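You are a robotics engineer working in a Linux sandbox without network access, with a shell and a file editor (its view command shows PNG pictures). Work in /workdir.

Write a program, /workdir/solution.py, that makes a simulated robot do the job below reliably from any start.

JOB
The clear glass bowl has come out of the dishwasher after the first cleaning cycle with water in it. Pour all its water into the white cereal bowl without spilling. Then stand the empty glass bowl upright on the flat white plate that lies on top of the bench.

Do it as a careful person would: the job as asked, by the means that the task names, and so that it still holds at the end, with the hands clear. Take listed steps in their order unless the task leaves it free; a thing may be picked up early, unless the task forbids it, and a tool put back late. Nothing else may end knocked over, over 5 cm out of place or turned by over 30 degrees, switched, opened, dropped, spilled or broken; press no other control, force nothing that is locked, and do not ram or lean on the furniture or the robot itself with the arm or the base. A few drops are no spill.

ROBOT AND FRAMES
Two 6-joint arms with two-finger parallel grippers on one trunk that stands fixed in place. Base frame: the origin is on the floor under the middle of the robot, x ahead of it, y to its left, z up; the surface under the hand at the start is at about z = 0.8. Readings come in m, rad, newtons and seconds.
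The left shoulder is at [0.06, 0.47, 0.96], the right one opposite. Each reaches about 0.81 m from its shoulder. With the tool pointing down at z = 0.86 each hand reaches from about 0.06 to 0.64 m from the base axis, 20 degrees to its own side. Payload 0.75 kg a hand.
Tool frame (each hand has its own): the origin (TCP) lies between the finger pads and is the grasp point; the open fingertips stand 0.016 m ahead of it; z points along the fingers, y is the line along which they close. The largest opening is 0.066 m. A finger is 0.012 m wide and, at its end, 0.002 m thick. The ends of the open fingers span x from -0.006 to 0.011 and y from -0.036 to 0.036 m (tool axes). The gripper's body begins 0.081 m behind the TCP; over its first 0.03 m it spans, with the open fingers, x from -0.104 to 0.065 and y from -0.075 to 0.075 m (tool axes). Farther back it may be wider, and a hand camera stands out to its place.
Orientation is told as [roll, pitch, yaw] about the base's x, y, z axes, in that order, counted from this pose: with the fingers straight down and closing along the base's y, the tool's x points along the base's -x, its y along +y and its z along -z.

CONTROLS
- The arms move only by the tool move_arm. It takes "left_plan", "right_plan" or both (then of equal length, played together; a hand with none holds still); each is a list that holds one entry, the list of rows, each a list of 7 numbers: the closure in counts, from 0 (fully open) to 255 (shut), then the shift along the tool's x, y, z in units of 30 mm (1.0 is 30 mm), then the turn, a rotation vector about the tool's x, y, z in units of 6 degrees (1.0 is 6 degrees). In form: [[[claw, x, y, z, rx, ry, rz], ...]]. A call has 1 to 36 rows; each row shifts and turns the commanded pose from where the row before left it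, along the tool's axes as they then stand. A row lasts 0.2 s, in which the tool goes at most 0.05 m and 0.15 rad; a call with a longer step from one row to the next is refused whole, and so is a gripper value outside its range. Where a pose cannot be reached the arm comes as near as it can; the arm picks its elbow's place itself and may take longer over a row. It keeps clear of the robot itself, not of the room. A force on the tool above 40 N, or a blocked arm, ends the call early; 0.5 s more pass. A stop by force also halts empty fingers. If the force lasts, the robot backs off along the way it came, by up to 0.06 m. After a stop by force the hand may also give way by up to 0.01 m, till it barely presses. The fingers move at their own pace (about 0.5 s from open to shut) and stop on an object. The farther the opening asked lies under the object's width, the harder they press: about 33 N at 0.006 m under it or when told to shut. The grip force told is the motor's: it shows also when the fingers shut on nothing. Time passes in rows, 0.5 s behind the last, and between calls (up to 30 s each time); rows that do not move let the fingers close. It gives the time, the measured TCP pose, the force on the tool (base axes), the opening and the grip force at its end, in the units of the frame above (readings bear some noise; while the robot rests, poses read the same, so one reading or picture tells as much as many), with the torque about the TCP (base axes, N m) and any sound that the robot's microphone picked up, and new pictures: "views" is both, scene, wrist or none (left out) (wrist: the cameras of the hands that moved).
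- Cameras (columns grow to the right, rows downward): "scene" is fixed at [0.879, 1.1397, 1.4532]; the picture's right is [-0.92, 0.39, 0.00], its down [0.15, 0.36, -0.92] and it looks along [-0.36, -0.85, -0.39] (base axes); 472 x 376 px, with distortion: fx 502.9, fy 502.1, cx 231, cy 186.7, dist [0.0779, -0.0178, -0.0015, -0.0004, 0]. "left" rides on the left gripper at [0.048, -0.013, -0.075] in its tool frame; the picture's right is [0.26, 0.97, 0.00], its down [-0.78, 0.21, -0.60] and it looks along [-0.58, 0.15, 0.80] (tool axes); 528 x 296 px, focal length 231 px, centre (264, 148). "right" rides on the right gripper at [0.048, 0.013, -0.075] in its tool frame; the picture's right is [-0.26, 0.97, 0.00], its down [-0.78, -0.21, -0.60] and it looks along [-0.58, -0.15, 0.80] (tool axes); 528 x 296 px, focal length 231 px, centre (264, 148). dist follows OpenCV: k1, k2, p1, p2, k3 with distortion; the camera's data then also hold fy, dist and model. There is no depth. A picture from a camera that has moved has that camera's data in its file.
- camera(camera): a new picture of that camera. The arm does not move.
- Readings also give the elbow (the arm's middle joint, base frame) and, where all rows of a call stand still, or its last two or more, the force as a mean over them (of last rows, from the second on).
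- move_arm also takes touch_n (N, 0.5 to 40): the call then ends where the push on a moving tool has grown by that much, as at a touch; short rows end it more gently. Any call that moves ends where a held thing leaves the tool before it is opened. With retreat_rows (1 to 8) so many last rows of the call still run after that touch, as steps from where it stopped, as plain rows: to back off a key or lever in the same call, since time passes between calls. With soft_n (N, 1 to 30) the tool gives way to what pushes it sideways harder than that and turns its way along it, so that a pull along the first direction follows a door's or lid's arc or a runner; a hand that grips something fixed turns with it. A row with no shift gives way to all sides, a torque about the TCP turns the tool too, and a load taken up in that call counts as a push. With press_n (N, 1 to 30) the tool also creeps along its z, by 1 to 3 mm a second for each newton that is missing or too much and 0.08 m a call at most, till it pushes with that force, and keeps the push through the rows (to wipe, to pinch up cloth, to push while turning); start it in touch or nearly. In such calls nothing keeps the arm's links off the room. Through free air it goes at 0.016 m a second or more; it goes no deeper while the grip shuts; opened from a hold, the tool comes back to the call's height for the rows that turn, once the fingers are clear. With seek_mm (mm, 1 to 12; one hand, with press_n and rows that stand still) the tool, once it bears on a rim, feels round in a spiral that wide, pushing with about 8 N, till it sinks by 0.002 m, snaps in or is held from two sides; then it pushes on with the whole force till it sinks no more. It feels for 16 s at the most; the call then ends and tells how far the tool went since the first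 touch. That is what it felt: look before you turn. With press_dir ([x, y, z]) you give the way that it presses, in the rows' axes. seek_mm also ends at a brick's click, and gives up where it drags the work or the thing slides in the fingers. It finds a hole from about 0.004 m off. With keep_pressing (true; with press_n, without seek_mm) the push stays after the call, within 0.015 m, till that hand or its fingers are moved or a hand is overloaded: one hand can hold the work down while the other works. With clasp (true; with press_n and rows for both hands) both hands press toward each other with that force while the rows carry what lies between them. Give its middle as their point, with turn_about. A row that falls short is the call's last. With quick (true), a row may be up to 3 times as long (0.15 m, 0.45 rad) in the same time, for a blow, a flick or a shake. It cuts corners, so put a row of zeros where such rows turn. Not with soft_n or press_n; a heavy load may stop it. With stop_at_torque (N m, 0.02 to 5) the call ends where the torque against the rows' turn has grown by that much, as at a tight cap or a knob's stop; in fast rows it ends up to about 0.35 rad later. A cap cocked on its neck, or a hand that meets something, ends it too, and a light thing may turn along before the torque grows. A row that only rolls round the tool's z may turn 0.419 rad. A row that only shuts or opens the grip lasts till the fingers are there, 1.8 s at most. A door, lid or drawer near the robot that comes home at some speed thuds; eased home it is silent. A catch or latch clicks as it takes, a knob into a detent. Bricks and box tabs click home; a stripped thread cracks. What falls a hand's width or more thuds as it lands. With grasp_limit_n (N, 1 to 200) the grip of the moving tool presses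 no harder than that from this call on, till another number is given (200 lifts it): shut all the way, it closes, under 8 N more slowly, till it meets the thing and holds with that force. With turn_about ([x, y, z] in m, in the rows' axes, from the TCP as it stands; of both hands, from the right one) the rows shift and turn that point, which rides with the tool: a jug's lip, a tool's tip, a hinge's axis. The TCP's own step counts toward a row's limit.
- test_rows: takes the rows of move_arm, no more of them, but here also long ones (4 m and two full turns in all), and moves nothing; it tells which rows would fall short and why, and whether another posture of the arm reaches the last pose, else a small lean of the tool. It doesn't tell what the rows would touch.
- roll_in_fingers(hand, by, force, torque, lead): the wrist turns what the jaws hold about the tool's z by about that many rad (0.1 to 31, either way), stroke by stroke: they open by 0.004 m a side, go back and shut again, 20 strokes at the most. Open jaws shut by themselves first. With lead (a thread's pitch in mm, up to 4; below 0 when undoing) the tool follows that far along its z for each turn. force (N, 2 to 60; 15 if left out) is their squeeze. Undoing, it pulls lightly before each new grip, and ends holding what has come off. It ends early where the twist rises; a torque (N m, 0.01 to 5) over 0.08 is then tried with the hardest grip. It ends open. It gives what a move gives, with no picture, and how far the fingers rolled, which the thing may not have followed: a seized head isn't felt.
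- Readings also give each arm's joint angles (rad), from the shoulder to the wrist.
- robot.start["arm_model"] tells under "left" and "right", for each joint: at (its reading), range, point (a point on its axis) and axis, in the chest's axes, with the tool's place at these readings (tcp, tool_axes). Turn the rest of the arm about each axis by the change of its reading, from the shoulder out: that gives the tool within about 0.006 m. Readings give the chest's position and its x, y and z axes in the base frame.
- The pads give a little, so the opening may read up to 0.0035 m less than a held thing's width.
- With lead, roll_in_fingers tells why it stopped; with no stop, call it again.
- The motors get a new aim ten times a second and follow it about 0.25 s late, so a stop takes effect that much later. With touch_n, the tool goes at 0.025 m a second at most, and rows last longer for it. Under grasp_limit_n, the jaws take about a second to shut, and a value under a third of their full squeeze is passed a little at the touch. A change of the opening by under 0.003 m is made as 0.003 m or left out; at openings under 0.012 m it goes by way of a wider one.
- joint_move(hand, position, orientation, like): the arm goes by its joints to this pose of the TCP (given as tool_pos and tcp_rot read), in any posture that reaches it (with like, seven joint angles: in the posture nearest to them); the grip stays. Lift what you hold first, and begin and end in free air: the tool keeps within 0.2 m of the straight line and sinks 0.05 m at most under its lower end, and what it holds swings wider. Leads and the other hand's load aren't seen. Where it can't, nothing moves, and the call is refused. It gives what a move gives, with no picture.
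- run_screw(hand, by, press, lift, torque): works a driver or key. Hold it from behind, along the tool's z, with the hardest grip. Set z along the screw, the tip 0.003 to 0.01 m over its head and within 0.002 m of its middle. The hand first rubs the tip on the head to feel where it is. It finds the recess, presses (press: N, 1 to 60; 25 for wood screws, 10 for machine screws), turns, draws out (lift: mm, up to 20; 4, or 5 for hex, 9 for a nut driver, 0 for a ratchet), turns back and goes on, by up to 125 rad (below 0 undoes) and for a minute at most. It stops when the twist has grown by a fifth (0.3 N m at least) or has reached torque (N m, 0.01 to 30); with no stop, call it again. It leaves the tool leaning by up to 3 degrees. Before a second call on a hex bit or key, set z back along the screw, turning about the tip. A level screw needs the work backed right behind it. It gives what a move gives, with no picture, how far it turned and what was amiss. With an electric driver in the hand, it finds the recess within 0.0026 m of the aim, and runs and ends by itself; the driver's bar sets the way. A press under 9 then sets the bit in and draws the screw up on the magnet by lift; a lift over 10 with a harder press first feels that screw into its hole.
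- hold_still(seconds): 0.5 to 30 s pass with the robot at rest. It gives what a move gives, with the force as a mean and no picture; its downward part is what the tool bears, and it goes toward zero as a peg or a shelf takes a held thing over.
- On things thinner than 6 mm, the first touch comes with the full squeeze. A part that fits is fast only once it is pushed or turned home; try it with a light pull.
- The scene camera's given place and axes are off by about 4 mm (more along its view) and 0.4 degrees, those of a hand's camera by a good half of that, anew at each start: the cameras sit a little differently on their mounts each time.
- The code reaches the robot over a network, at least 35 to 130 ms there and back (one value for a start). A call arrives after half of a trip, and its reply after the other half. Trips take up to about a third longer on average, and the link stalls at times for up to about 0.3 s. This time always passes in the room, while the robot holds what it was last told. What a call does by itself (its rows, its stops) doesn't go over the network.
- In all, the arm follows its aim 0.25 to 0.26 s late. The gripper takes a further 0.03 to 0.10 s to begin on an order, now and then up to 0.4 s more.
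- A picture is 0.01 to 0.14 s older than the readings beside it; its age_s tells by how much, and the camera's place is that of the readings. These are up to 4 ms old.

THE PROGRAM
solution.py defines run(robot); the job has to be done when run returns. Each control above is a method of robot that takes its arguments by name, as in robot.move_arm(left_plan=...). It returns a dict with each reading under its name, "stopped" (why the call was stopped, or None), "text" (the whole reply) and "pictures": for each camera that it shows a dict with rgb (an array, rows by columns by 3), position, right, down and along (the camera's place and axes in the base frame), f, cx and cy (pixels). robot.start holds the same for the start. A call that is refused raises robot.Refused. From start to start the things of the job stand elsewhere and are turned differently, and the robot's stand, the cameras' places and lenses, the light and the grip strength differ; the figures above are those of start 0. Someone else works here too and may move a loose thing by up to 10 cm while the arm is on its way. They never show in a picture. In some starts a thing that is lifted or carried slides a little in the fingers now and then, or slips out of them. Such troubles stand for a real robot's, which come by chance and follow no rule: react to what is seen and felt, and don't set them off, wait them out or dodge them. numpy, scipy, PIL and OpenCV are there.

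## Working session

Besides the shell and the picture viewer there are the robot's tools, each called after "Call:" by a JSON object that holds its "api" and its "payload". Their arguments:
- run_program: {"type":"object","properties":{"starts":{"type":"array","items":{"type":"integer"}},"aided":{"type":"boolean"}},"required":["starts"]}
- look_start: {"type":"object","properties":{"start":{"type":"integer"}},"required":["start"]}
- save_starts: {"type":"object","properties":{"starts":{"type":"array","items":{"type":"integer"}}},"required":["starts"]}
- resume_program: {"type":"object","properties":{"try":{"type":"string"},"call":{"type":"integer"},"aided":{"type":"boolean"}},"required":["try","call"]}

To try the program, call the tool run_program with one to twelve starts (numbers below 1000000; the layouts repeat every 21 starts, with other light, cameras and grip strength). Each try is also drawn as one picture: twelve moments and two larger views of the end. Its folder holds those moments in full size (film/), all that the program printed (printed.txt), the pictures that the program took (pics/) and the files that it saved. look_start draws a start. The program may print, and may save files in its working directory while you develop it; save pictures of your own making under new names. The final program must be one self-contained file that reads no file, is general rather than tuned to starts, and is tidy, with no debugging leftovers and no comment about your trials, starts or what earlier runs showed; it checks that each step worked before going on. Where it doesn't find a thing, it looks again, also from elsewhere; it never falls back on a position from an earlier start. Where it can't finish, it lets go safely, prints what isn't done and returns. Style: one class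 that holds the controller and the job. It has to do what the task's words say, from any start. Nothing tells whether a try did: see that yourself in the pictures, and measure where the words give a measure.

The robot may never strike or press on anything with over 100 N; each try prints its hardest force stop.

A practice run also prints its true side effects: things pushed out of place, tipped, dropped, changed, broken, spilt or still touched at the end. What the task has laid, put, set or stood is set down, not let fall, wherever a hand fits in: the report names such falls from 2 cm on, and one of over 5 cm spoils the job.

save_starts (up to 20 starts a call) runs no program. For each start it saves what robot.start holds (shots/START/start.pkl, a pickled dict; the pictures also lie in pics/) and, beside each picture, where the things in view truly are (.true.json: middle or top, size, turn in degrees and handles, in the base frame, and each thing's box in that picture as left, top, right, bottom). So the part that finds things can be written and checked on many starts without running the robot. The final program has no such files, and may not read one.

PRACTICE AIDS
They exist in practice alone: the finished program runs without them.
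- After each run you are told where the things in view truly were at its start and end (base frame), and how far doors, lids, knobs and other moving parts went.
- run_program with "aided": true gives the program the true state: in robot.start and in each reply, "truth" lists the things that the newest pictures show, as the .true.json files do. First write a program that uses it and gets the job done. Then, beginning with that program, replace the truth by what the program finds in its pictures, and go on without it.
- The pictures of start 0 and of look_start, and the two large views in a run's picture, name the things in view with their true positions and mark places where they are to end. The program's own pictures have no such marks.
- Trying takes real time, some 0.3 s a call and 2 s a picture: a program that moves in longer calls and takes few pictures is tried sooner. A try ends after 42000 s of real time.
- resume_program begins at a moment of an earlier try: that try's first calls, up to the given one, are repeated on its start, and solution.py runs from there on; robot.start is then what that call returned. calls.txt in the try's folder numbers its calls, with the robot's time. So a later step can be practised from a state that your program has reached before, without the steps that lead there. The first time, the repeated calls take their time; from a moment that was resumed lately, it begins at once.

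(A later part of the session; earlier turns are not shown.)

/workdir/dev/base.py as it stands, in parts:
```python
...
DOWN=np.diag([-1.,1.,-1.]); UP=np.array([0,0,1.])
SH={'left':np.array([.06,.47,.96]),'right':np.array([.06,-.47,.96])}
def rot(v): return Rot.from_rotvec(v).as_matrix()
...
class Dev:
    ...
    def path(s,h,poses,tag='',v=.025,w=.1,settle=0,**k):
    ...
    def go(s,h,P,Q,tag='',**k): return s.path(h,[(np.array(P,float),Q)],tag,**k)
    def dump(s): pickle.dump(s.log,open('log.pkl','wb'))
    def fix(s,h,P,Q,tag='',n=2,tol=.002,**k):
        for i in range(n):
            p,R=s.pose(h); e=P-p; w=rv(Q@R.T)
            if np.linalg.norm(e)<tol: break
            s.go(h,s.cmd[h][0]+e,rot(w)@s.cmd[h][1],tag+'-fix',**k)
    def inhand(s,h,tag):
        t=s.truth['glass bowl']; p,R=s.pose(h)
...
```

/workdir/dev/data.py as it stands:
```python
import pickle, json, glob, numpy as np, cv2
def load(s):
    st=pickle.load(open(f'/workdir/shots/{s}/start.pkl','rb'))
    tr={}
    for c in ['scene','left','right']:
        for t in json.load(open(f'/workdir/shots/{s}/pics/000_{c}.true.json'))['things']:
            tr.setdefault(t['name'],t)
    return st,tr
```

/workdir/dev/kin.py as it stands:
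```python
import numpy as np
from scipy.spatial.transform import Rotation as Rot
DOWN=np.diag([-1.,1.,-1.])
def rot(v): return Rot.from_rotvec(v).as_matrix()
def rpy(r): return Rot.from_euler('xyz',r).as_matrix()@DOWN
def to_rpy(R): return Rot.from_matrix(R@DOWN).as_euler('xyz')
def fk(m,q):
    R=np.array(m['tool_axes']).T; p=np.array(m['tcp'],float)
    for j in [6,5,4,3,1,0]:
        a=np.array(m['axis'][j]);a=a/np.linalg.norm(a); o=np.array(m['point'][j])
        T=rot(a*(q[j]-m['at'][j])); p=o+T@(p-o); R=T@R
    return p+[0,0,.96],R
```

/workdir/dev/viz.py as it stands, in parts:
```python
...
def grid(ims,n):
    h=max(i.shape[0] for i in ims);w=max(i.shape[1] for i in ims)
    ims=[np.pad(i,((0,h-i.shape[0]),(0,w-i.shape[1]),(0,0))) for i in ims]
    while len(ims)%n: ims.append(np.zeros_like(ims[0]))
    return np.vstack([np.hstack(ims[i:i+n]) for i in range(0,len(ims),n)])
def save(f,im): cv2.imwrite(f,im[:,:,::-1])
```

```bash
cd /workdir/dev; cat > slips.py <<'E'
import sys,glob,pickle,numpy as np
from kin import *
for f in sorted(glob.glob(f'../runs/{sys.argv[1]}_*/log.pkl')):
    L=pickle.load(open(f,'rb')); print(f.split('/')[2]); line=''
    for n,k,o in L:
        tag=n.split(':')[-1]
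        h='left' if 'left_plan' in k else 'right'
        t=[t for t in o.get('truth',[]) if t['name']=='glass bowl']
        if not t or tag not in('shut','lift','lower'): continue
        t=t[0]; R=rpy(o[h+'_tcp_rot']); v=R.T@(np.array(t['centre'])-o[h+'_tool_pos'])*1000
        if tag=='shut':
            if line: print(line)
            line=f"  F{o[h+'_grasp_force']:.0f} x{v[0]:.0f} y{v[1]:.0f}: "
        line+=f"{v[2]:.0f}/{t['tilt']}°/{o[h+'_gripper_width']*1000:.1f} "
    print(line)
E
python3 slips.py 005
```

```text
005_start13
  F33 x6 y-67: 22/5°/3.8 22/3°/3.8 27/1°/3.8 26/1°/3.8 27/1°/3.8 26/1°/3.8 27/2°/3.8 26/2°/3.8 27/2°/3.8 26/4°/3.8 27/4°/3.8 27/4°/3.8 27/4°/3.8 
  F33 x5 y-70: 27/5°/4.6 27/3°/4.6 27/3°/4.6 27/3°/4.6 27/3°/4.6 26/3°/4.6 27/4°/4.6 27/4°/4.6 26/4°/4.6 27/6°/4.6 26/5°/4.6 26/6°/4.6 27/6°/4.6 
005_start17
  F33 x-5 y-63: 22/4°/4.2 27/2°/4.9 24/3°/4.2 27/2°/3.9 27/2°/3.9 27/2°/3.9 27/3°/3.9 26/3°/3.9 27/3°/3.9 27/4°/3.9 27/4°/3.9 28/5°/3.9 27/5°/3.9 
  F33 x-3 y-64: 29/4°/4.7 28/2°/4.7 28/2°/4.7 28/2°/4.7 28/2°/4.7 28/2°/4.7 29/2°/4.7 29/3°/4.7 29/2°/4.7 29/4°/4.7 28/4°/4.7 28/4°/4.7 28/4°/4.7 
005_start19
  F33 x0 y-57: 26/1°/5.0 25/1°/4.9 25/1°/4.9 25/1°/4.9 25/2°/4.9 25/2°/4.9 25/1°/4.9 24/1°/4.9 25/1°/4.9 25/2°/4.9 25/2°/4.9 24/2°/4.9 24/2°/4.7 
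  F33 x2 y-57: 33/1°/4.3 32/3°/4.1 33/3°/4.1 33/3°/4.1 33/3°/4.1 33/3°/4.1 33/2°/4.1 32/2°/4.1 33/2°/4.1 33/2°/4.1 33/2°/4.1 33/2°/4.1 32/2°/4.1 
005_start24
  F28 x2 y-62: 21/4°/5.5 22/1°/5.5 22/1°/5.5 22/1°/5.5 22/1°/5.5 49/26°/26.1 31/3°/5.9 31/3°/5.9 31/3°/5.9 31/5°/5.9 31/5°/5.9 30/5°/5.9 31/6°/5.9 
  F28 x2 y-64: 30/4°/5.9 30/1°/5.9 36/3°/5.1 36/3°/5.1 36/3°/5.1 36/3°/5.1 36/4°/5.1 36/4°/5.1 37/4°/5.1 37/6°/5.1 36/6°/5.1 37/7°/5.1 36/8°/5.1 
005_start3
  F22 x2 y-62: 22/3°/5.6 23/1°/5.6 23/1°/5.6 23/1°/5.6 23/1°/5.6 23/1°/5.6 23/1°/5.6 23/2°/5.6 24/1°/5.6 23/3°/5.6 23/3°/5.6 23/3°/5.6 23/3°/5.6 
  F22 x2 y-64: 30/3°/5.9 30/1°/5.9 30/1°/5.9 29/1°/5.9 30/1°/5.9 30/1°/5.9 30/1°/5.9 30/1°/5.9 30/1°/5.9 30/2°/5.9 30/2°/5.9 30/3°/5.9 30/3°/5.9 
005_start45
  F33 x1 y-62: 22/3°/5.3 23/1°/5.3 23/1°/5.3 22/1°/5.3 22/1°/5.3 23/1°/5.3 23/2°/5.3 22/2°/5.3 22/1°/5.3 22/3°/5.3 22/3°/5.3 22/4°/5.3 22/3°/5.3 
  F33 x2 y-64: 29/3°/5.7 30/1°/5.7 30/1°/5.7 29/1°/5.7 29/1°/5.7 29/1°/5.7 29/1°/5.7 30/1°/5.7 30/1°/5.7 30/3°/5.7 29/3°/5.7 30/3°/5.7 30/3°/5.7 
005_start8
  F25 x-6 y-62: 23/4°/3.8 22/2°/3.8 22/2°/3.8 23/2°/3.8 22/2°/3.8 22/2°/3.8 23/2°/3.8 36/3°/4.3 36/3°/4.3 36/5°/4.1 36/5°/4.1 36/5°/4.1 33/10°/3.6 
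  F25 x-4 y-64: 30/3°/4.3 29/1°/4.3 30/1°/4.3 30/1°/4.3 30/1°/4.3 78/45°/27.4 97/47°/4.3 96/52°/4.3 96/53°/4.3 96/51°/4.3 95/51°/4.3 89/18°/3.1 57/0°/0.0 
005_start9
  F33 x2 y-60: 24/2°/3.5 25/2°/3.5 24/2°/3.5 24/2°/3.5 25/2°/3.5 24/2°/3.5 25/1°/3.5 24/1°/3.5 25/1°/3.5 25/1°/3.5 25/1°/3.5 24/1°/3.5 24/1°/3.5 
  F33 x0 y-61: 33/1°/3.8 32/2°/3.8 51/19°/15.1 38/3°/3.8 38/3°/3.8 39/3°/3.8 39/2°/3.8 39/2°/3.8 38/2°/3.8 38/2°/3.8 38/2°/3.8 39/2°/3.8 38/2°/3.8 
```

```bash
cd /workdir/runs; for s in 24 8 9 17; do echo == $s; grep -E "GLASS|STOP" 005_start$s/out.txt | awk '{ $1=""; print }' | sed 's/in tool//; s/  */ /g' > /tmp/g$s; done; sed -n 5,8p /tmp/g24; echo; sed -n 15,17p /tmp/g24; echo; sed -n 7,9p /tmp/g8; echo; sed -n 18,21p /tmp/g8;echo; sed -n 15,17p /tmp/g9; echo; sed -n 1,4p /tmp/g17; echo; grep -B1 "w 0.026\|w 0.027\|w 0.015" 005_*/out.txt | grep -v GLASS | cut -c1-200
```

```text
== 24
== 8
== 9
== 17
 lift [0.478, 0.087, 0.912] tilt 1 [ 0.8 -62.8 22.4] tcp z 0.913 w 0.0055 28.1 t 16.2
 lift [0.472, 0.094, 0.899] tilt 26 [ -0.3 -42.7 49.3] tcp z 0.932 w 0.0261 5.8 t 17.5
 lift [0.448, 0.115, 0.934] tilt 3 [ 0. -63.6 30.8] tcp z 0.9417 w 0.0059 28.1 t 19.5
 lift [0.412, 0.148, 0.938] tilt 3 [ 0.1 -63.7 30.7] tcp z 0.9451 w 0.0059 27.7 t 21.5

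 lift [0.488, 0.077, 0.849] tilt 1 [ 1.3 -64.4 30.4] tcp z 0.8592 w 0.0059 28.3 t 43.1
 lift [0.491, 0.072, 0.866] tilt 3 [ 1.9 -66.1 36.5] tcp z 0.881 w 0.0051 28.1 t 44.3
 lift [0.491, 0.073, 0.881] tilt 3 [ 1.1 -66.2 36.4] tcp z 0.8966 w 0.0051 28.1 t 45.6

 lift [0.416, 0.088, 0.941] tilt 2 [ -3.2 -62.3 23. ] tcp z 0.9418 w 0.0038 24.8 t 19.2
 lift [0.386, 0.122, 0.933] tilt 3 [ -4.1 -63.9 36.2] tcp z 0.9453 w 0.0043 25.0 t 21.2
 lift [0.383, 0.123, 0.945] tilt 3 [ -2.7 -63.7 36.5] tcp z 0.9583 w 0.0043 25.4 t 22.4

 lift [0.464, 0.042, 0.908] tilt 1 [ -1.1 -63.9 29.8] tcp z 0.9183 w 0.0043 25.3 t 45.3
 lift [0.437, 0.059, 0.87] tilt 45 [ 7.7 -15.2 77.9] tcp z 0.9401 w 0.0274 0.2 t 46.5
 lift [0.398, 0.098, 0.858] tilt 47 [ 9.4 1. 96.7] tcp z 0.9504 w 0.0043 24.9 t 48.5
 lift [0.359, 0.139, 0.86] tilt 52 [ 9.7 9.4 96.4] tcp z 0.9546 w 0.0043 24.8 t 50.6

 lift [0.428, 0.03, 0.847] tilt 2 [ 0.6 -61.6 32.3] tcp z 0.8603 w 0.0038 32.6 t 40.5
 lift [0.425, 0.035, 0.849] tilt 19 [ -0.4 -48.2 51.3] tcp z 0.8838 w 0.0151 1.1 t 41.7
 lift [0.432, 0.028, 0.882] tilt 3 [ -1.3 -61.5 37.9] tcp z 0.9006 w 0.0038 33.0 t 42.9

 shut 0.04 22 [0.42, 0.007, 0.842] tilt 4 [ -4.7 -62.9 22.2] tcp z 0.8392 w 0.0042 32.7 t 10.1
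 lift [0.42, 0.01, 0.856] tilt 2 [ -6.4 -63.1 26.6] tcp z 0.8598 w 0.0049 15.2 t 11.9
 lift [0.417, 0.01, 0.871] tilt 3 [ -3.9 -63.5 24.4] tcp z 0.8734 w 0.0042 33.4 t 13.1
 lift [0.418, 0.008, 0.889] tilt 2 [ -3.8 -63.6 26.8] tcp z 0.8936 w 0.0039 32.8 t 14.4

005_start24/out.txt:10 lift t 17.5 cmd [0.4347 0.1277 0.9595] err [ -4.5211   3.986  -27.5253] [2.3 2.7 0.1] F [0.0, -0.1, -14.8] T [-0.11, -0.02, -0.02] w 0.0261 5.8 q [42. 19.  0. 91.  0. 51. 90.]
--
005_start8/out.txt:28 lift t 46.5 cmd [0.4205 0.0888 0.9675] err [ -3.4244   2.6317 -27.4184] [2.3 2.4 0. ] F [2.1, -2.0, -10.2] T [-0.32, -0.28, 0.0] w 0.0274 0.2 q [47. 23.  0. 82.  0. 58. 90.]
--
005_start9/out.txt:25 lift t 41.7 cmd [0.3915 0.0775 0.9063] err [ -6.0084   4.3197 -22.5184] [ 2.   2.2 -0.1] F [-1.2, -1.3, -12.5] T [-0.17, -0.13, -0.02] w 0.0151 1.1 q [50. 25.  0. 92.  0. 46. 90.
```

```bash
cd /workdir; cat >> dev/base.py <<'E'
def Rz(a): return rot(UP*a)
def Ry(a): return rot(np.array([0,a,0.]))
def ik(h,p,R):
    s=-1 if h=='left' else 1
    w=p-R[:,2]*.1998-SH[h]; az=np.arctan2(w[1],w[0]); r=np.hypot(w[0],w[1]); D=np.hypot(r,w[2])
    L1,L2=.3058,.3
    bend=np.arccos(np.clip((D*D-L1*L1-L2*L2)/(2*L1*L2),-1,1))
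    a1=np.arctan2(r,w[2])-np.arctan2(L2*np.sin(bend),L1+L2*np.cos(bend))
    M=Ry(a1+bend).T@Rz(az).T@R
    q5=np.arccos(np.clip(M[2,2],-1,1)); q4=np.arctan2(M[1,2],M[0,2]); q6=np.arctan2(M[2,1],-M[2,0])
    return np.array([s*az,a1-.1965,0,bend+.1965,s*q4,q5,s*q6]),D
def grip(flip,depth,lean):
    "tool pose in the bowl frame: origin foot middle, x from the gripped wall to the far lip"
    y=np.array([-flip,0,0.]); z=-UP; R=Ry(-np.radians(lean))@np.stack([np.cross(y,z),y,z],1)
    return np.array([-.077,0,.079])+R[:,2]*depth,R
def tool(G,foot,az,tilt=0):
    B=Rz(az)@Ry(tilt); return foot+B@G[0],B@G[1]
LIP=np.array([.078,0,.079])
def pour_pose(G,C,az,th,dx=0,dh=0):
    x=np.interp(th,[0,15,30,45,110],[-.105,-.06,-.025,-.018,-.005])+dx
    h=np.interp(th,[0,15,30,45,60,75,110],[.045,.062,.058,.045,.034,.028,.028])+dh
    B=Rz(az)@Ry(np.radians(th)); lip=C+Rz(az)@np.array([x,0,h])
    return tool(G,lip-B@LIP,az,np.radians(th))
def margin(h,poses):
    q,D=zip(*[ik(h,*p) for p in poses]); q=np.degrees(np.unwrap(np.array(q),axis=0)); D=np.array(D)
    return min((.6-D.max())*1000,q[:,5].min()-10,120-q[:,5].max(),170-abs(q[:,4]).max(),170-abs(q[:,6]).max(),170-q[:,3].max())
E
cd dev; cat > t1.py <<'E'
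from base import *
import builtins; print=builtins.print
from data import load
st,tr=load(0)
for h in SH: print(ik(h,np.array(st[h+'_tool_pos']),rpy(st[h+'_tcp_rot'])),st[h+'_joint angles'])
for s in [0,2,4,5,7,11,14,19,20]:
    st,tr=load(s); g=np.array(tr['glass bowl']['centre']);g[2]=.8; C=np.array(tr['used cereal bowl']['centre']);C[2]=.868
    e=np.arctan2(*(g-SH['left'])[1::-1]); ec=np.arctan2(*(C-SH['left'])[1::-1])
    for flip in [1,-1]:
        G=grip(flip,.04,19)
        a=' '.join('%3d'%max(-9,margin('left',[tool(G,g+UP*z,e+np.radians(k)) for z in [0,.12]])) for k in range(-90,91,30))
        b=' '.join('%3d'%max(-9,margin('left',[pour_pose(G,C,ec+np.radians(k),t) for t in range(0,106,5)])) for k in range(-150,181,15))
        print('%2d %2d'%(s,flip),'%4d'%np.degrees(e),a,'|','%4d'%np.degrees(ec),b)
E
python3 t1.py
```

```text
(array([ 0.8633,  0.0434,  0.    ,  1.3347, -0.0021,  1.7736,  0.8609]), np.float64(0.5103249764802635)) [0.862, 0.045, 0.0, 1.333, -0.002, 1.775, 0.86]
(array([ 1.0648,  0.4277,  0.    ,  0.7849, -0.0005,  1.9401,  1.0616]), np.float64(0.5797705940625804)) [1.065, 0.429, 0.0, 0.784, 0.0, 1.943, 1.061]
 0  1  -52  29  43  27  19  26  -7   5 |  -20  -9  -9  -9  -9  10  -2  -9  -9  -9  -9  -9  -9  -9  -9  -9  -9  -9  -9  -9  -9  -9  -9  -9
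 0 -1  -52   5  -7  26  19  27  43  29 |  -20  -9  -9  -9  -9  -9  -9  -9  -9  -9  -9  -9  -9  -9  -9  -9  -2  10  -9  -9  -9  -9  -9  -9
 2  1  -49  33  41  25  17  23  -9   7 |  -24  -3  19  26  16   7  -1  -9  -9  -9  -9  -9  -9  -9  -9  -9  -9  -9  -9  -9  -9  -9  -9  -9
 2 -1  -49   7  -9  23  17  25  41  33 |  -24  -9  -9  -9  -9  -9  -9  -9  -9  -9  -9  -9  -9  -9  -9  -9  -1   7  16  26  19  -3  -9  -9
 4  1  -66  -9  -1  42  34  35  -1  -9 |  -45  -9  -9  -9  -9  10  -2  -9  -9  -9  -9  -9  -9  -9  -9  -9  -9  -9  -9  -9  -9  -9  -9  -9
 4 -1  -66  -9  -1  35  34  42  -1  -9 |  -45  -9  -9  -9  -9  -9  -9  -9  -9  -9  -9  -9  -9  -9  -9  -9  -2  10  -9  -9  -9  -9  -9  -9
 5  1  -50  -9  -9  35  36  35  -9  -9 |  -29  -9  -9   9  19   9  -1  -9  -9  -9  -9  -9  -9  -9  -9  -9  -9  -9  -9  -9  -9  -9  -9  -9
 5 -1  -50  -9  -9  35  36  35  -9  -9 |  -29  -9  -9  -9  -9  -9  -9  -9  -9  -9  -9  -9  -9  -9  -9  -9  -1   9  19   9  -9  -9  -9  -9
 7  1  -37  -9  -9  33  37  33  -9  -9 |  -24  -9  -9  -9   4  10  -2  -9  -9  -9  -9  -9  -9  -9  -9  -9  -9  -9  -9  -9  -9  -9  -9  -9
 7 -1  -37  -9  -9  33  37  33  -9  -9 |  -24  -9  -9  -9  -9  -9  -9  -9  -9  -9  -9  -9  -9  -9  -9  -9  -2  10   4  -9  -9  -9  -9  -9
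11  1  -42  -9  -9  -9  -1  -9  -9  -9 |  -33  -9  -9  -9  -9  -8  -3  -9  -9  -9  -9  -9  -9  -9  -9  -9  -9  -9  -9  -9  -9  -9  -9  -9
11 -1  -42  -9  -9  -9  -1  -9  -9  -9 |  -33  -9  -9  -9  -9  -9  -9  -9  -9  -9  -9  -9  -9  -9  -9  -9  -3  -8  -9  -9  -9  -9  -9  -9
14  1  -35  -9  38  35  27  32   0  -9 |  -12  -9  -9  -9  21   9  -1  -9  -9  -9  -9  -9  -9  -9  -9  -9  -9  -9  -9  -9  -9  -9  -9  -9
14 -1  -35  -9   0  32  27  35  38  -9 |  -12  -9  -9  -9  -9  -9  -9  -9  -9  -9  -9  -9  -9  -9  -9  -9  -1   9  21  -9  -9  -9  -9  -9
19  1  -61  -4  41  33  25  30  -2  -4 |  -35  -9  -9  -9  -9  10  -2  -9  -9  -9  -9  -9  -9  -9  -9  -9  -9  -9  -9  -9  -9  -9  -9  -9
19 -1  -61  -4  -2  30  25  33  41  -4 |  -35  -9  -9  -9  -9  -9  -9  -9  -9  -9  -9  -9  -9  -9  -9  -9  -2  10  -9  -9  -9  -9  -9  -9
20  1  -60  -9  -9  -9  -9  -9  -9  -9 |  -58  -9  -9  -9  -9   4  -3  -9  -9  -9  -9  -9  -9  -9  -9  -9  -9  -9  -9  -9  -9  -9  -9  -9
20 -1  -60  -9  -9  -9  -9  -9  -9  -9 |  -58  -9  -9  -9  -9  -9  -9  -9  -9  -9  -9  -9  -9  -9  -9  -9  -3   4  -9  -9  -9  -9  -9  -9
```

```bash
cd /workdir; python3 - <<'E'
s=open('dev/base.py').read()
a=s.index('def grip('); b=s.index('def tool(')
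s=s[:a]+'''def grip(flip,depth,lean,slant=0):
    "tool pose in the bowl frame: origin foot middle, x from the gripped wall to the far lip"
    y=np.array([-flip,0,0.]); z=-UP; W=Ry(-np.radians(lean)); g=np.radians(slant)
    R=W@np.stack([np.cross(y,z),y,z],1)@Ry(-g)
    side=-np.cross(y,z)*(depth*np.tan(g)-.016*np.sin(g))/2
    return np.array([-.077,0,.079])+W@z*depth+side,R
'''+s[b:]
s+='''
THS=np.arange(0,106,5.)
def plan_pour(h,G,C,side):
    e=np.arctan2(*(C-SH[h])[1::-1]); best=None
    for a0 in range(30,121,10):
        for a1 in range(a0,min(a0+61,141),10):
            az=e+side*np.radians(a0+(a1-a0)*THS/THS[-1])
            m=margin(h,[pour_pose(G,C,a,t) for a,t in zip(az[::3],THS[::3])])
            sc=min(m,30)-.1*(a1-a0)-.02*a0
            if best is None or sc>best[0]: best=(sc,m,a0,a1,az)
    return best
def plan_grasp(h,G,g):
    e=np.arctan2(*(g-SH[h])[1::-1])
    return [(k,int(margin(h,[tool(G,g+UP*z,e+np.radians(k)) for z in [0,.06]]))) for k in range(-30,91,15)]
'''
open('dev/base.py','w').write(s)
E
cd dev; cat > t1.py <<'E'
from base import *
import builtins; print=builtins.print
from data import load
for s in [0,2,4,7,11,14,20]:
    st,tr=load(s); g=np.array(tr['glass bowl']['centre']);g[2]=.8; C=np.array(tr['used cereal bowl']['centre']);C[2]=.868
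    for slant in [0,15,30]:
        G=grip(-1,.04,19,slant)
        b=plan_pour('left',G,C,1)
        print(s,slant,int(b[1]),b[2:4],[m for k,m in plan_grasp('left',G,g)])
E
python3 t1.py
```

```text
0 0 36 (80, 120) [26, 21, 19, 21, 27, 35, 43, 48, 39]
0 15 32 (90, 100) [15, 28, 25, 17, 13, 15, 22, 31, 42]
0 30 26 (90, 90) [10, 18, 26, 24, 12, 0, 0, 11, 23]
2 0 27 (120, 130) [23, 19, 17, 19, 25, 32, 41, 50, 42]
2 15 29 (110, 110) [12, 26, 23, 14, 10, 13, 20, 29, 39]
2 30 25 (60, 90) [8, 15, 23, 23, 10, -1, -1, 10, 22]
4 0 36 (80, 120) [35, 36, 34, 36, 42, 43, 14, -17, -50]
4 15 33 (90, 100) [28, 41, 37, 30, 27, 30, 37, 30, -2]
4 30 28 (90, 90) [7, 34, 43, 33, 21, 13, 14, 23, 36]
7 0 34 (90, 120) [36, 39, 37, 39, 45, 27, -1, -34, -66]
7 15 30 (100, 100) [21, 43, 40, 33, 30, 33, 40, 14, -18]
7 30 24 (90, 90) [-8, 28, 46, 35, 23, 16, 16, 25, 28]
11 0 29 (80, 110) [-6, 8, 14, 8, -6, -29, -58, -90, -123]
11 15 34 (90, 100) [-35, -8, 11, 21, 20, 8, -13, -42, -75]
11 30 30 (90, 90) [-65, -28, 3, 27, 32, 26, 27, 3, -28]
14 0 30 (100, 120) [32, 30, 27, 30, 35, 43, 48, 26, -6]
14 15 35 (110, 110) [23, 36, 32, 24, 21, 23, 30, 40, 41]
14 30 22 (80, 80) [19, 27, 37, 29, 17, 7, 7, 17, 30]
20 0 29 (80, 110) [-50, -35, -29, -35, -50, -73, -102, -134, -167]
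20 15 33 (90, 100) [-79, -52, -32, -22, -24, -36, -57, -85, -119]
20 30 28 (90, 90) [-109, -72, -40, -16, -4, -4, -16, -40, -72]
```

```bash
cd /workdir; cat dev/base.py > solution.py; cat >> solution.py <<'E'
def run(robot):
    d=Dev(robot)
    try:
        h='left'
        d.go('right',[.3,-.3,1.1],DOWN,'park')
        g=np.array(d.truth['glass bowl']['centre']);g[2]=.8
        C=np.array(d.truth['used cereal bowl']['centre']);C[2]=.868
        G=grip(-1,.04,19,0)
        az=np.arctan2(*(g-SH[h])[1::-1])+np.radians(30)
        P,R=tool(G,g,az)
        d.go(h,P-R[:,2]*.10+UP*.03,R,'pre',views='wrist')
        d.go(h,P-R[:,2]*.07,R,'pre')
        d.go(h,P,R,'at',v=.012); d.fix(h,P,R)
        d.claw[h]=255
        d.go(h,*d.cmd[h],'shut',settle=2,views='wrist'); d.inhand(h,'shut')
        _,m,a0,a1,azs=plan_pour(h,G,C,1); print('plan',m,a0,a1)
        sag=UP*.012
        def S(p): return (p[0]+sag,p[1])
        d.go(h,*S(tool(G,g+UP*.04,az)),'lift',v=.012); d.inhand(h,'lift')
        p0,R0=pour_pose(G,C,azs[0],0); f0=p0-Rz(azs[0])@G[0]
        d.path(h,[S(tool(G,(g+UP*.04)*(1-t)+f0*t,az+(azs[0]-az)*t)) for t in (1-np.cos(np.linspace(0,np.pi,16)[1:]))/2],'carry',w=.14,views='both'); d.inhand(h,'carry')
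        prev=0
        for th in [30,40,50,60,70,80,90,105]:
            poses=[S(pour_pose(G,C,np.interp(t,THS,azs),t)) for t in np.arange(prev+2.5,th+.1,2.5)]; prev=th
            d.path(h,poses,f'tilt{th}',views='both'); d.inhand(h,f'tilt{th}')
        d.path(h,[S(pour_pose(G,C,np.interp(t,THS,azs),t)) for t in np.arange(100,-.1,-5)],'back',views='both'); d.inhand(h,'back')
        d.path(h,[S(tool(G,(g+UP*.04)*t+f0*(1-t),azs[0]+(az-azs[0])*t)) for t in (1-np.cos(np.linspace(0,np.pi,16)[1:]))/2],'carry',w=.14); d.inhand(h,'carry')
        d.go(h,P,R,'lower',v=.008,settle=1); d.inhand(h,'lower')
        d.claw[h]=0
        d.go(h,*d.cmd[h],'open',settle=2)
        d.go(h,d.cmd[h][0]-R[:,2]*.1,R,'up',views='both')
    finally:
        d.dump()
E
```

```text
(no output)
```

Call:
{"api": "run_program", "payload": {"starts": [45], "aided": true}}

```text
start 45: the program ran to its end; ended at 47 s after 21 calls; force stops 0; side effects: none; picture: runs/006_start45/film.png
truly, at the start (base frame, m): glass bowl middle [0.48, 0.085, 0.84], turned -90.0 degrees; used cereal bowl middle [0.444, 0.328, 0.834], turned 97.0 degrees; side plate middle [0.493, -0.17, 0.81], turned 109.0 degrees
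truly, at the end (base frame, m): glass bowl middle [0.481, 0.084, 0.84], turned -91.0 degrees; used cereal bowl middle [0.444, 0.328, 0.834], turned 97.0 degrees; side plate middle [0.493, -0.17, 0.81], turned 109.0 degrees; left bench drawer middle [0.49, 0.282, 0.674], slid to 0.0 (shut 0.0, open 0.42); used mug middle [0.4, -0.518, 0.847], turned -90.0 degrees; spoon middle [0.765, 0.0, 0.809], turned -82.0 degrees; toothbrush middle [0.785, 0.2, 0.808], turned -85.0 degrees
truly, parts that move: left bench drawer slides from 0 (shut) to 420 (open) mm: 0 at the start, 0 to 0 on the way, 0 at the end
```

```bash
cd /workdir/dev; sed 's/  */ /g; s/cmd \[[^]]*\]//' ../runs/006_start45/out.txt | cut -c1-190; python3 -c "
from viz import *
import pickle
L=pickle.load(open('../runs/006_start45/log.pkl','rb'))
ims=[o['pictures']['left']['rgb'] for n,k,o in L[1:] if 'left' in o.get('pictures',{})]
save('o.png',grid([cv2.resize(i,None,fx=.9,fy=.9,interpolation=cv2.INTER_AREA) for i in ims[:12]],4))
sc=[o['pictures']['scene']['rgb'] for n,k,o in L[1:] if 'scene' in o.get('pictures',{})]
save('o2.png',grid(sc[:10],5))
"
```

```text
1 park t 2.7  err [-1.5 0.7 -2.4] [ 0. 0.8 -0.1] F [12.3, 8.6, 8.6] T [-0.31, 0.33, -0.04] w 0.066 0.1 q [ 35. -12. 0. 96. 1. 97. 35.]
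2 pre t 7.0  err [-1.458 -1.711 8.2689] [-0.9 -0.4 0.1] F [2.2, -4.0, 6.6] T [0.16, 0.26, 0.13] w 0.066 0.0 q [ 53. 17. 0. 87. -14. 62. -44.]
3 pre t 8.4  err [-0.3931 -3.0953 9.7344] [-0.7 -0.4 -0.3] F [2.7, -4.0, 7.1] T [0.22, 0.21, 0.09] w 0.066 0.2 q [ 52. 22. 0. 90. -15. 54. -43.]
4 at t 10.2  err [-2.6418 -0.3586 2.8207] [-0.1 0.1 -0.3] F [-9.3, 11.1, 2.4] T [0.24, 0.27, 0.11] w 0.066 0.1 q [ 51. 31. 0. 90. -16. 45. -42.]
5 -fix t 11.0  err [-2.3835 -0.2172 2.0415] [ 0. 0.1 -0.3] F [-11.2, 14.1, 3.4] T [0.21, 0.21, 0.09] w 0.066 0.0 q [ 51. 31. 0. 90. -17. 45. -41.]
6 shut t 12.6  err [-1.8835 -0.9172 0.9415] [ 0. 0.1 -0.1] F [-4.9, 6.4, 2.5] T [0.06, 0.13, -0.03] w 0.0055 33.2 q [ 51. 32. 0. 90. -17. 45. -41.]
 GLASS shut [0.483, 0.084, 0.84] tilt 1 in tool [-0.2 62.9 20.9] tcp z 0.8393 w 0.0055 33.2 t 12.6
plan 33.88569760530656 90 120
7 lift t 14.3  err [ -5.9418 6.1414 -28.8793] [2.5 2.3 0.2] F [-0.7, 0.2, -15.8] T [-0.14, 0.02, -0.08] w 0.0055 33.6 q [ 51. 29. 0. 88. -15. 52. -44.]
 GLASS lift [0.476, 0.091, 0.862] tilt 2 in tool [-0. 62.6 20.6] tcp z 0.8643 w 0.0055 33.6 t 14.3
8 carry t 18.6  err [-2.9391 -1.7537 -2.1793] [ 0.2 0.2 -0.5] F [-13.6, 20.0, -4.5] T [-0.53, -0.14, -0.16] w 0.0055 33.1 q [ 58. 37. 0. 70. -15. 85. 40.]
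 GLASS carry [0.379, 0.156, 0.888] tilt 2 in tool [-0.2 63.1 18.7] tcp z 0.885 w 0.0055 33.1 t 18.6
9 tilt30 t 21.6  err [ 0.4027 -1.814 -19.8349] [ 1.5 1.6 -0.2] F [19.4, -14.7, -2.5] T [-0.02, 0.28, -0.04] w 0.0055 33.1 q [37. 21. 0. 81. 10. 75. 23.]
 GLASS tilt30 [0.421, 0.22, 0.926] tilt 27 in tool [ 0.5 62.5 20. ] tcp z 0.9564 w 0.0055 33.1 t 21.6
10 tilt40 t 23.0  err [ 0.9418 -1.5278 -19.1222] [ 1.1 2.2 -0.4] F [20.6, -12.4, -2.3] T [0.0, 0.26, -0.13] w 0.0055 33.2 q [31. 18. 0. 85. 21. 73. 17.]
 GLASS tilt40 [0.427, 0.227, 0.932] tilt 38 in tool [ 1.1 63.2 19.9] tcp z 0.9725 w 0.0055 33.2 t 23.0
11 tilt50 t 24.4  err [ 1.9645 -1.5202 -17.8835] [ 1. 2.1 -0.1] F [21.0, -9.9, -1.9] T [-0.01, 0.23, -0.17] w 0.0055 32.8 q [25. 16. 0. 89. 31. 70. 10.]
 GLASS tilt50 [0.433, 0.235, 0.938] tilt 48 in tool [ 1.4 63.9 20.6] tcp z 0.9879 w 0.0055 32.8 t 24.4
12 tilt60 t 25.8  err [ 1.9272 -1.4372 -17.8456] [ 0.8 2.1 -0.5] F [21.2, -6.8, -3.4] T [0.02, 0.23, -0.21] w 0.0055 33.4 q [19. 14. 0. 93. 43. 69. 2.]
 GLASS tilt60 [0.438, 0.243, 0.943] tilt 58 in tool [ 1.4 63.6 21.2] tcp z 1.0002 w 0.0055 33.4 t 25.8
13 tilt70 t 27.2  err [ 2.7982 -0.7023 -16.2795] [ 0.8 1.9 -0.2] F [20.1, -5.8, -4.7] T [0.11, -0.24, 0.23] w 0.0055 32.9 q [12. 12. 0. 98. 54. 70. -7.]
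 GLASS tilt70 [0.443, 0.255, 0.952] tilt 68 in tool [ 1.5 63.7 20.8] tcp z 1.0142 w 0.0055 32.9 t 27.2
14 tilt80 t 28.7  err [ 3.5398 -0.6727 -15.9528] [ 0.7 1.9 -0.2] F [20.2, -3.6, -5.1] T [0.23, -0.15, 0.23] w 0.0055 32.4 q [ 6. 11. 0. 103. 65. 72. -15.]
 GLASS tilt80 [0.446, 0.268, 0.959] tilt 78 in tool [ 2. 64.4 21.1] tcp z 1.0253 w 0.0055 32.4 t 28.7
15 tilt90 t 30.1  err [ 3.0773 -0.7886 -14.6773] [ 0.4 1.9 -0.3] F [18.4, -1.4, -5.2] T [0.31, -0.07, 0.23] w 0.0055 33.3 q [ 0. 10. 0. 108. 75. 77. -24.]
 GLASS tilt90 [0.446, 0.282, 0.968] tilt 88 in tool [ 3.1 64.2 20.8] tcp z 1.0353 w 0.0055 33.3 t 30.1
16 tilt105 t 31.9  err [ 0.2246 -0.1972 -1.0282] [ 0.4 0.1 -0.3] F [4.1, 0.4, 1.6] T [0.46, 0.04, 0.15] w 0.0055 33.0 q [ -8. 10. 0. 115. 87. 86. -36.]
 GLASS tilt105 [0.445, 0.305, 0.988] tilt 103 in tool [ 3. 64.4 21.8] tcp z 1.0539 w 0.0055 33.0 t 31.9
17 back t 36.7  err [-1.6391 -0.0537 0.2207] [-0.7 0.6 -0.1] F [-12.8, 19.9, -4.4] T [-0.5, 0.06, -0.06] w 0.0055 32.8 q [ 57. 36. 0. 71. -14. 85. 40.]
 GLASS back [0.38, 0.158, 0.889] tilt 1 in tool [-0.3 63.2 19. ] tcp z 0.8874 w 0.0055 32.8 t 36.7
18 carry t 41.0  err [ -3.4418 0.5414 -21.6793] [1.8 2. 0. ] F [12.4, -16.5, -7.2] T [0.43, 0.3, 0.07] w 0.0055 32.9 q [ 51. 29. 0. 87. -14. 53. -45.]
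 GLASS carry [0.478, 0.085, 0.87] tilt 1 in tool [-0.3 62.3 20.2] tcp z 0.8715 w 0.0055 32.9 t 41.0
19 lower t 43.2  err [-0.8418 -1.3586 2.9207] [-0.4 0.4 -0.1] F [-0.4, -0.2, 2.9] T [0.24, 0.42, 0.11] w 0.0055 33.0 q [ 50. 31. 0. 90. -16. 45. -42.]
 GLASS lower [0.481, 0.083, 0.845] tilt 1 in tool [-0.1 62.7 20.3] tcp z 0.8441 w 0.0055 33.0 t 43.2
20 open t 45.3  err [-0.7418 -0.6586 2.4207] [-0.1 0.4 0.1] F [2.2, -2.2, 1.0] T [0.25, 0.24, 0.15] w 0.066 0.1 q [ 50. 31. 0. 90. -16. 45. -42.]
21 up t 46.6  err [ 0.442 0.589 -15.1311] [1.2 0.8 0.3] F [4.8, -6.1, -5.4] T [-0.17, -0.22, -0.08] w 0.066 0.0 q [ 53. 21. 0. 90. -15. 56. -42.]
```

View /workdir/dev/o.png

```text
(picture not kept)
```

View /workdir/dev/o2.png

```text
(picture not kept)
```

```bash
cd /workdir; ls . dev runs; cat dev/base.py | head -60
```

```text
.:
dev
pics
runs
shots
solution.py
start0

dev:
base.py
data.py
g0.png
kin.py
m0.png
m1.png
o.png
o2.png
out.txt
slips.py
t1.py
viz.py
w0.png

runs:
003_start0
004_start0
004_start15
004_start2
004_start3
005_start13
005_start17
005_start19
005_start24
005_start3
005_start45
005_start8
005_start9
006_start45
import pickle, numpy as np
from scipy.spatial.transform import Rotation as Rot
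np.set_printoptions(precision=4,suppress=True,linewidth=160)
DOWN=np.diag([-1.,1.,-1.]); UP=np.array([0,0,1.])
SH={'left':np.array([.06,.47,.96]),'right':np.array([.06,-.47,.96])}
def rot(v): return Rot.from_rotvec(v).as_matrix()
def rv(R): return Rot.from_matrix(R).as_rotvec()
def rpy(r): return Rot.from_euler('xyz',r).as_matrix()@DOWN
def unit(v): return v/np.linalg.norm(v)
_f=open('out.txt','w')
def print(*a): _f.write(' '.join(str(x) for x in a)+'\n'); _f.flush()
class Dev:
    def __init__(s,robot):
        s.r=robot; s.last=robot.start; s.log=[('start',{},robot.start)]
        s.cmd={h:s.pose(h) for h in SH}; s.claw={h:0 for h in SH}
        s.truth={}; s.upd(robot.start)
    def upd(s,o):
        for t in o.get('truth',[]) or []:
            if isinstance(t,dict): s.truth[t['name']]=t
    def call(s,name,tag='',**k):
        o=getattr(s.r,name)(**k); s.log.append((name+':'+tag,k,o))
        if 'left_tool_pos' in o: s.last=o
        s.upd(o)
        if o.get('stopped'): print('STOPPED',tag,o['stopped'])
        return o
    def pose(s,h): return np.array(s.last[h+'_tool_pos']),rpy(s.last[h+'_tcp_rot'])
    def path(s,h,poses,tag='',v=.025,w=.1,settle=0,**k):
        rows=[];p,R=s.cmd[h]
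        for P,Q in poses:
            d=rv(R.T@Q); n=int(max(1,np.ceil(np.linalg.norm(P-p)/v),np.ceil(np.linalg.norm(d)/w)))
            st=(P-p)/n
            for i in range(n):
                rows.append([s.claw[h],*(R.T@st/.03),*(d/n/np.radians(6))]); p=p+st; R=R@rot(d/n)
        rows+=[[s.claw[h],0,0,0,0,0,0]]*settle
        rows=[[float(x) for x in r] for r in rows]
        views=k.pop('views',None)
        for i in range(0,len(rows),36):
            kk=dict(k)
            if views and i+36>=len(rows): kk['views']=views
            o=s.call('move_arm',tag,**{h+'_plan':[rows[i:i+36]]},**kk)
            if o.get('stopped'): break
        s.cmd[h]=(p,R); m=s.pose(h)
        if o.get('stopped'): s.cmd[h]=m
        print(len(s.log)-1,tag,'t',o['time_s'],'cmd',p,'err',(m[0]-p)*1000,np.degrees(rv(m[1]@R.T)).round(1),'F',o[h+'_ft_force'],'T',o[h+'_ft_torque'],'w',o[h+'_gripper_width'],o[h+'_grasp_force'],'q',np.degrees(o[h+'_joint angles']).round())
        return o
    def go(s,h,P,Q,tag='',**k): return s.path(h,[(np.array(P,float),Q)],tag,**k)
    def dump(s): pickle.dump(s.log,open('log.pkl','wb'))
    def fix(s,h,P,Q,tag='',n=2,tol=.002,**k):
        for i in range(n):
            p,R=s.pose(h); e=P-p; w=rv(Q@R.T)
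            if np.linalg.norm(e)<tol: break
            s.go(h,s.cmd[h][0]+e,rot(w)@s.cmd[h][1],tag+'-fix',**k)
    def inhand(s,h,tag):
        t=s.truth['glass bowl']; p,R=s.pose(h)
        print('   GLASS',tag,t['centre'],'tilt',t.get('tilt'),'in tool',(R.T@(np.array(t['centre'])-p)*1000).round(1),'tcp z',p[2],'w',s.last[h+'_gripper_width'],s.last[h+'_grasp_force'],'t',s.last['time_s'])
def Rz(a): return rot(UP*a)
def Ry(a): return rot(np.array([0,a,0.]))
def ik(h,p,R):
    s=-1 if h=='left' else 1
    w=p-R[:,2]*.1998-SH[h]; az=np.arctan2(w[1],w[0]); r=np.hypot(w[0],w[1]); D=np.hypot(r,w[2])
```

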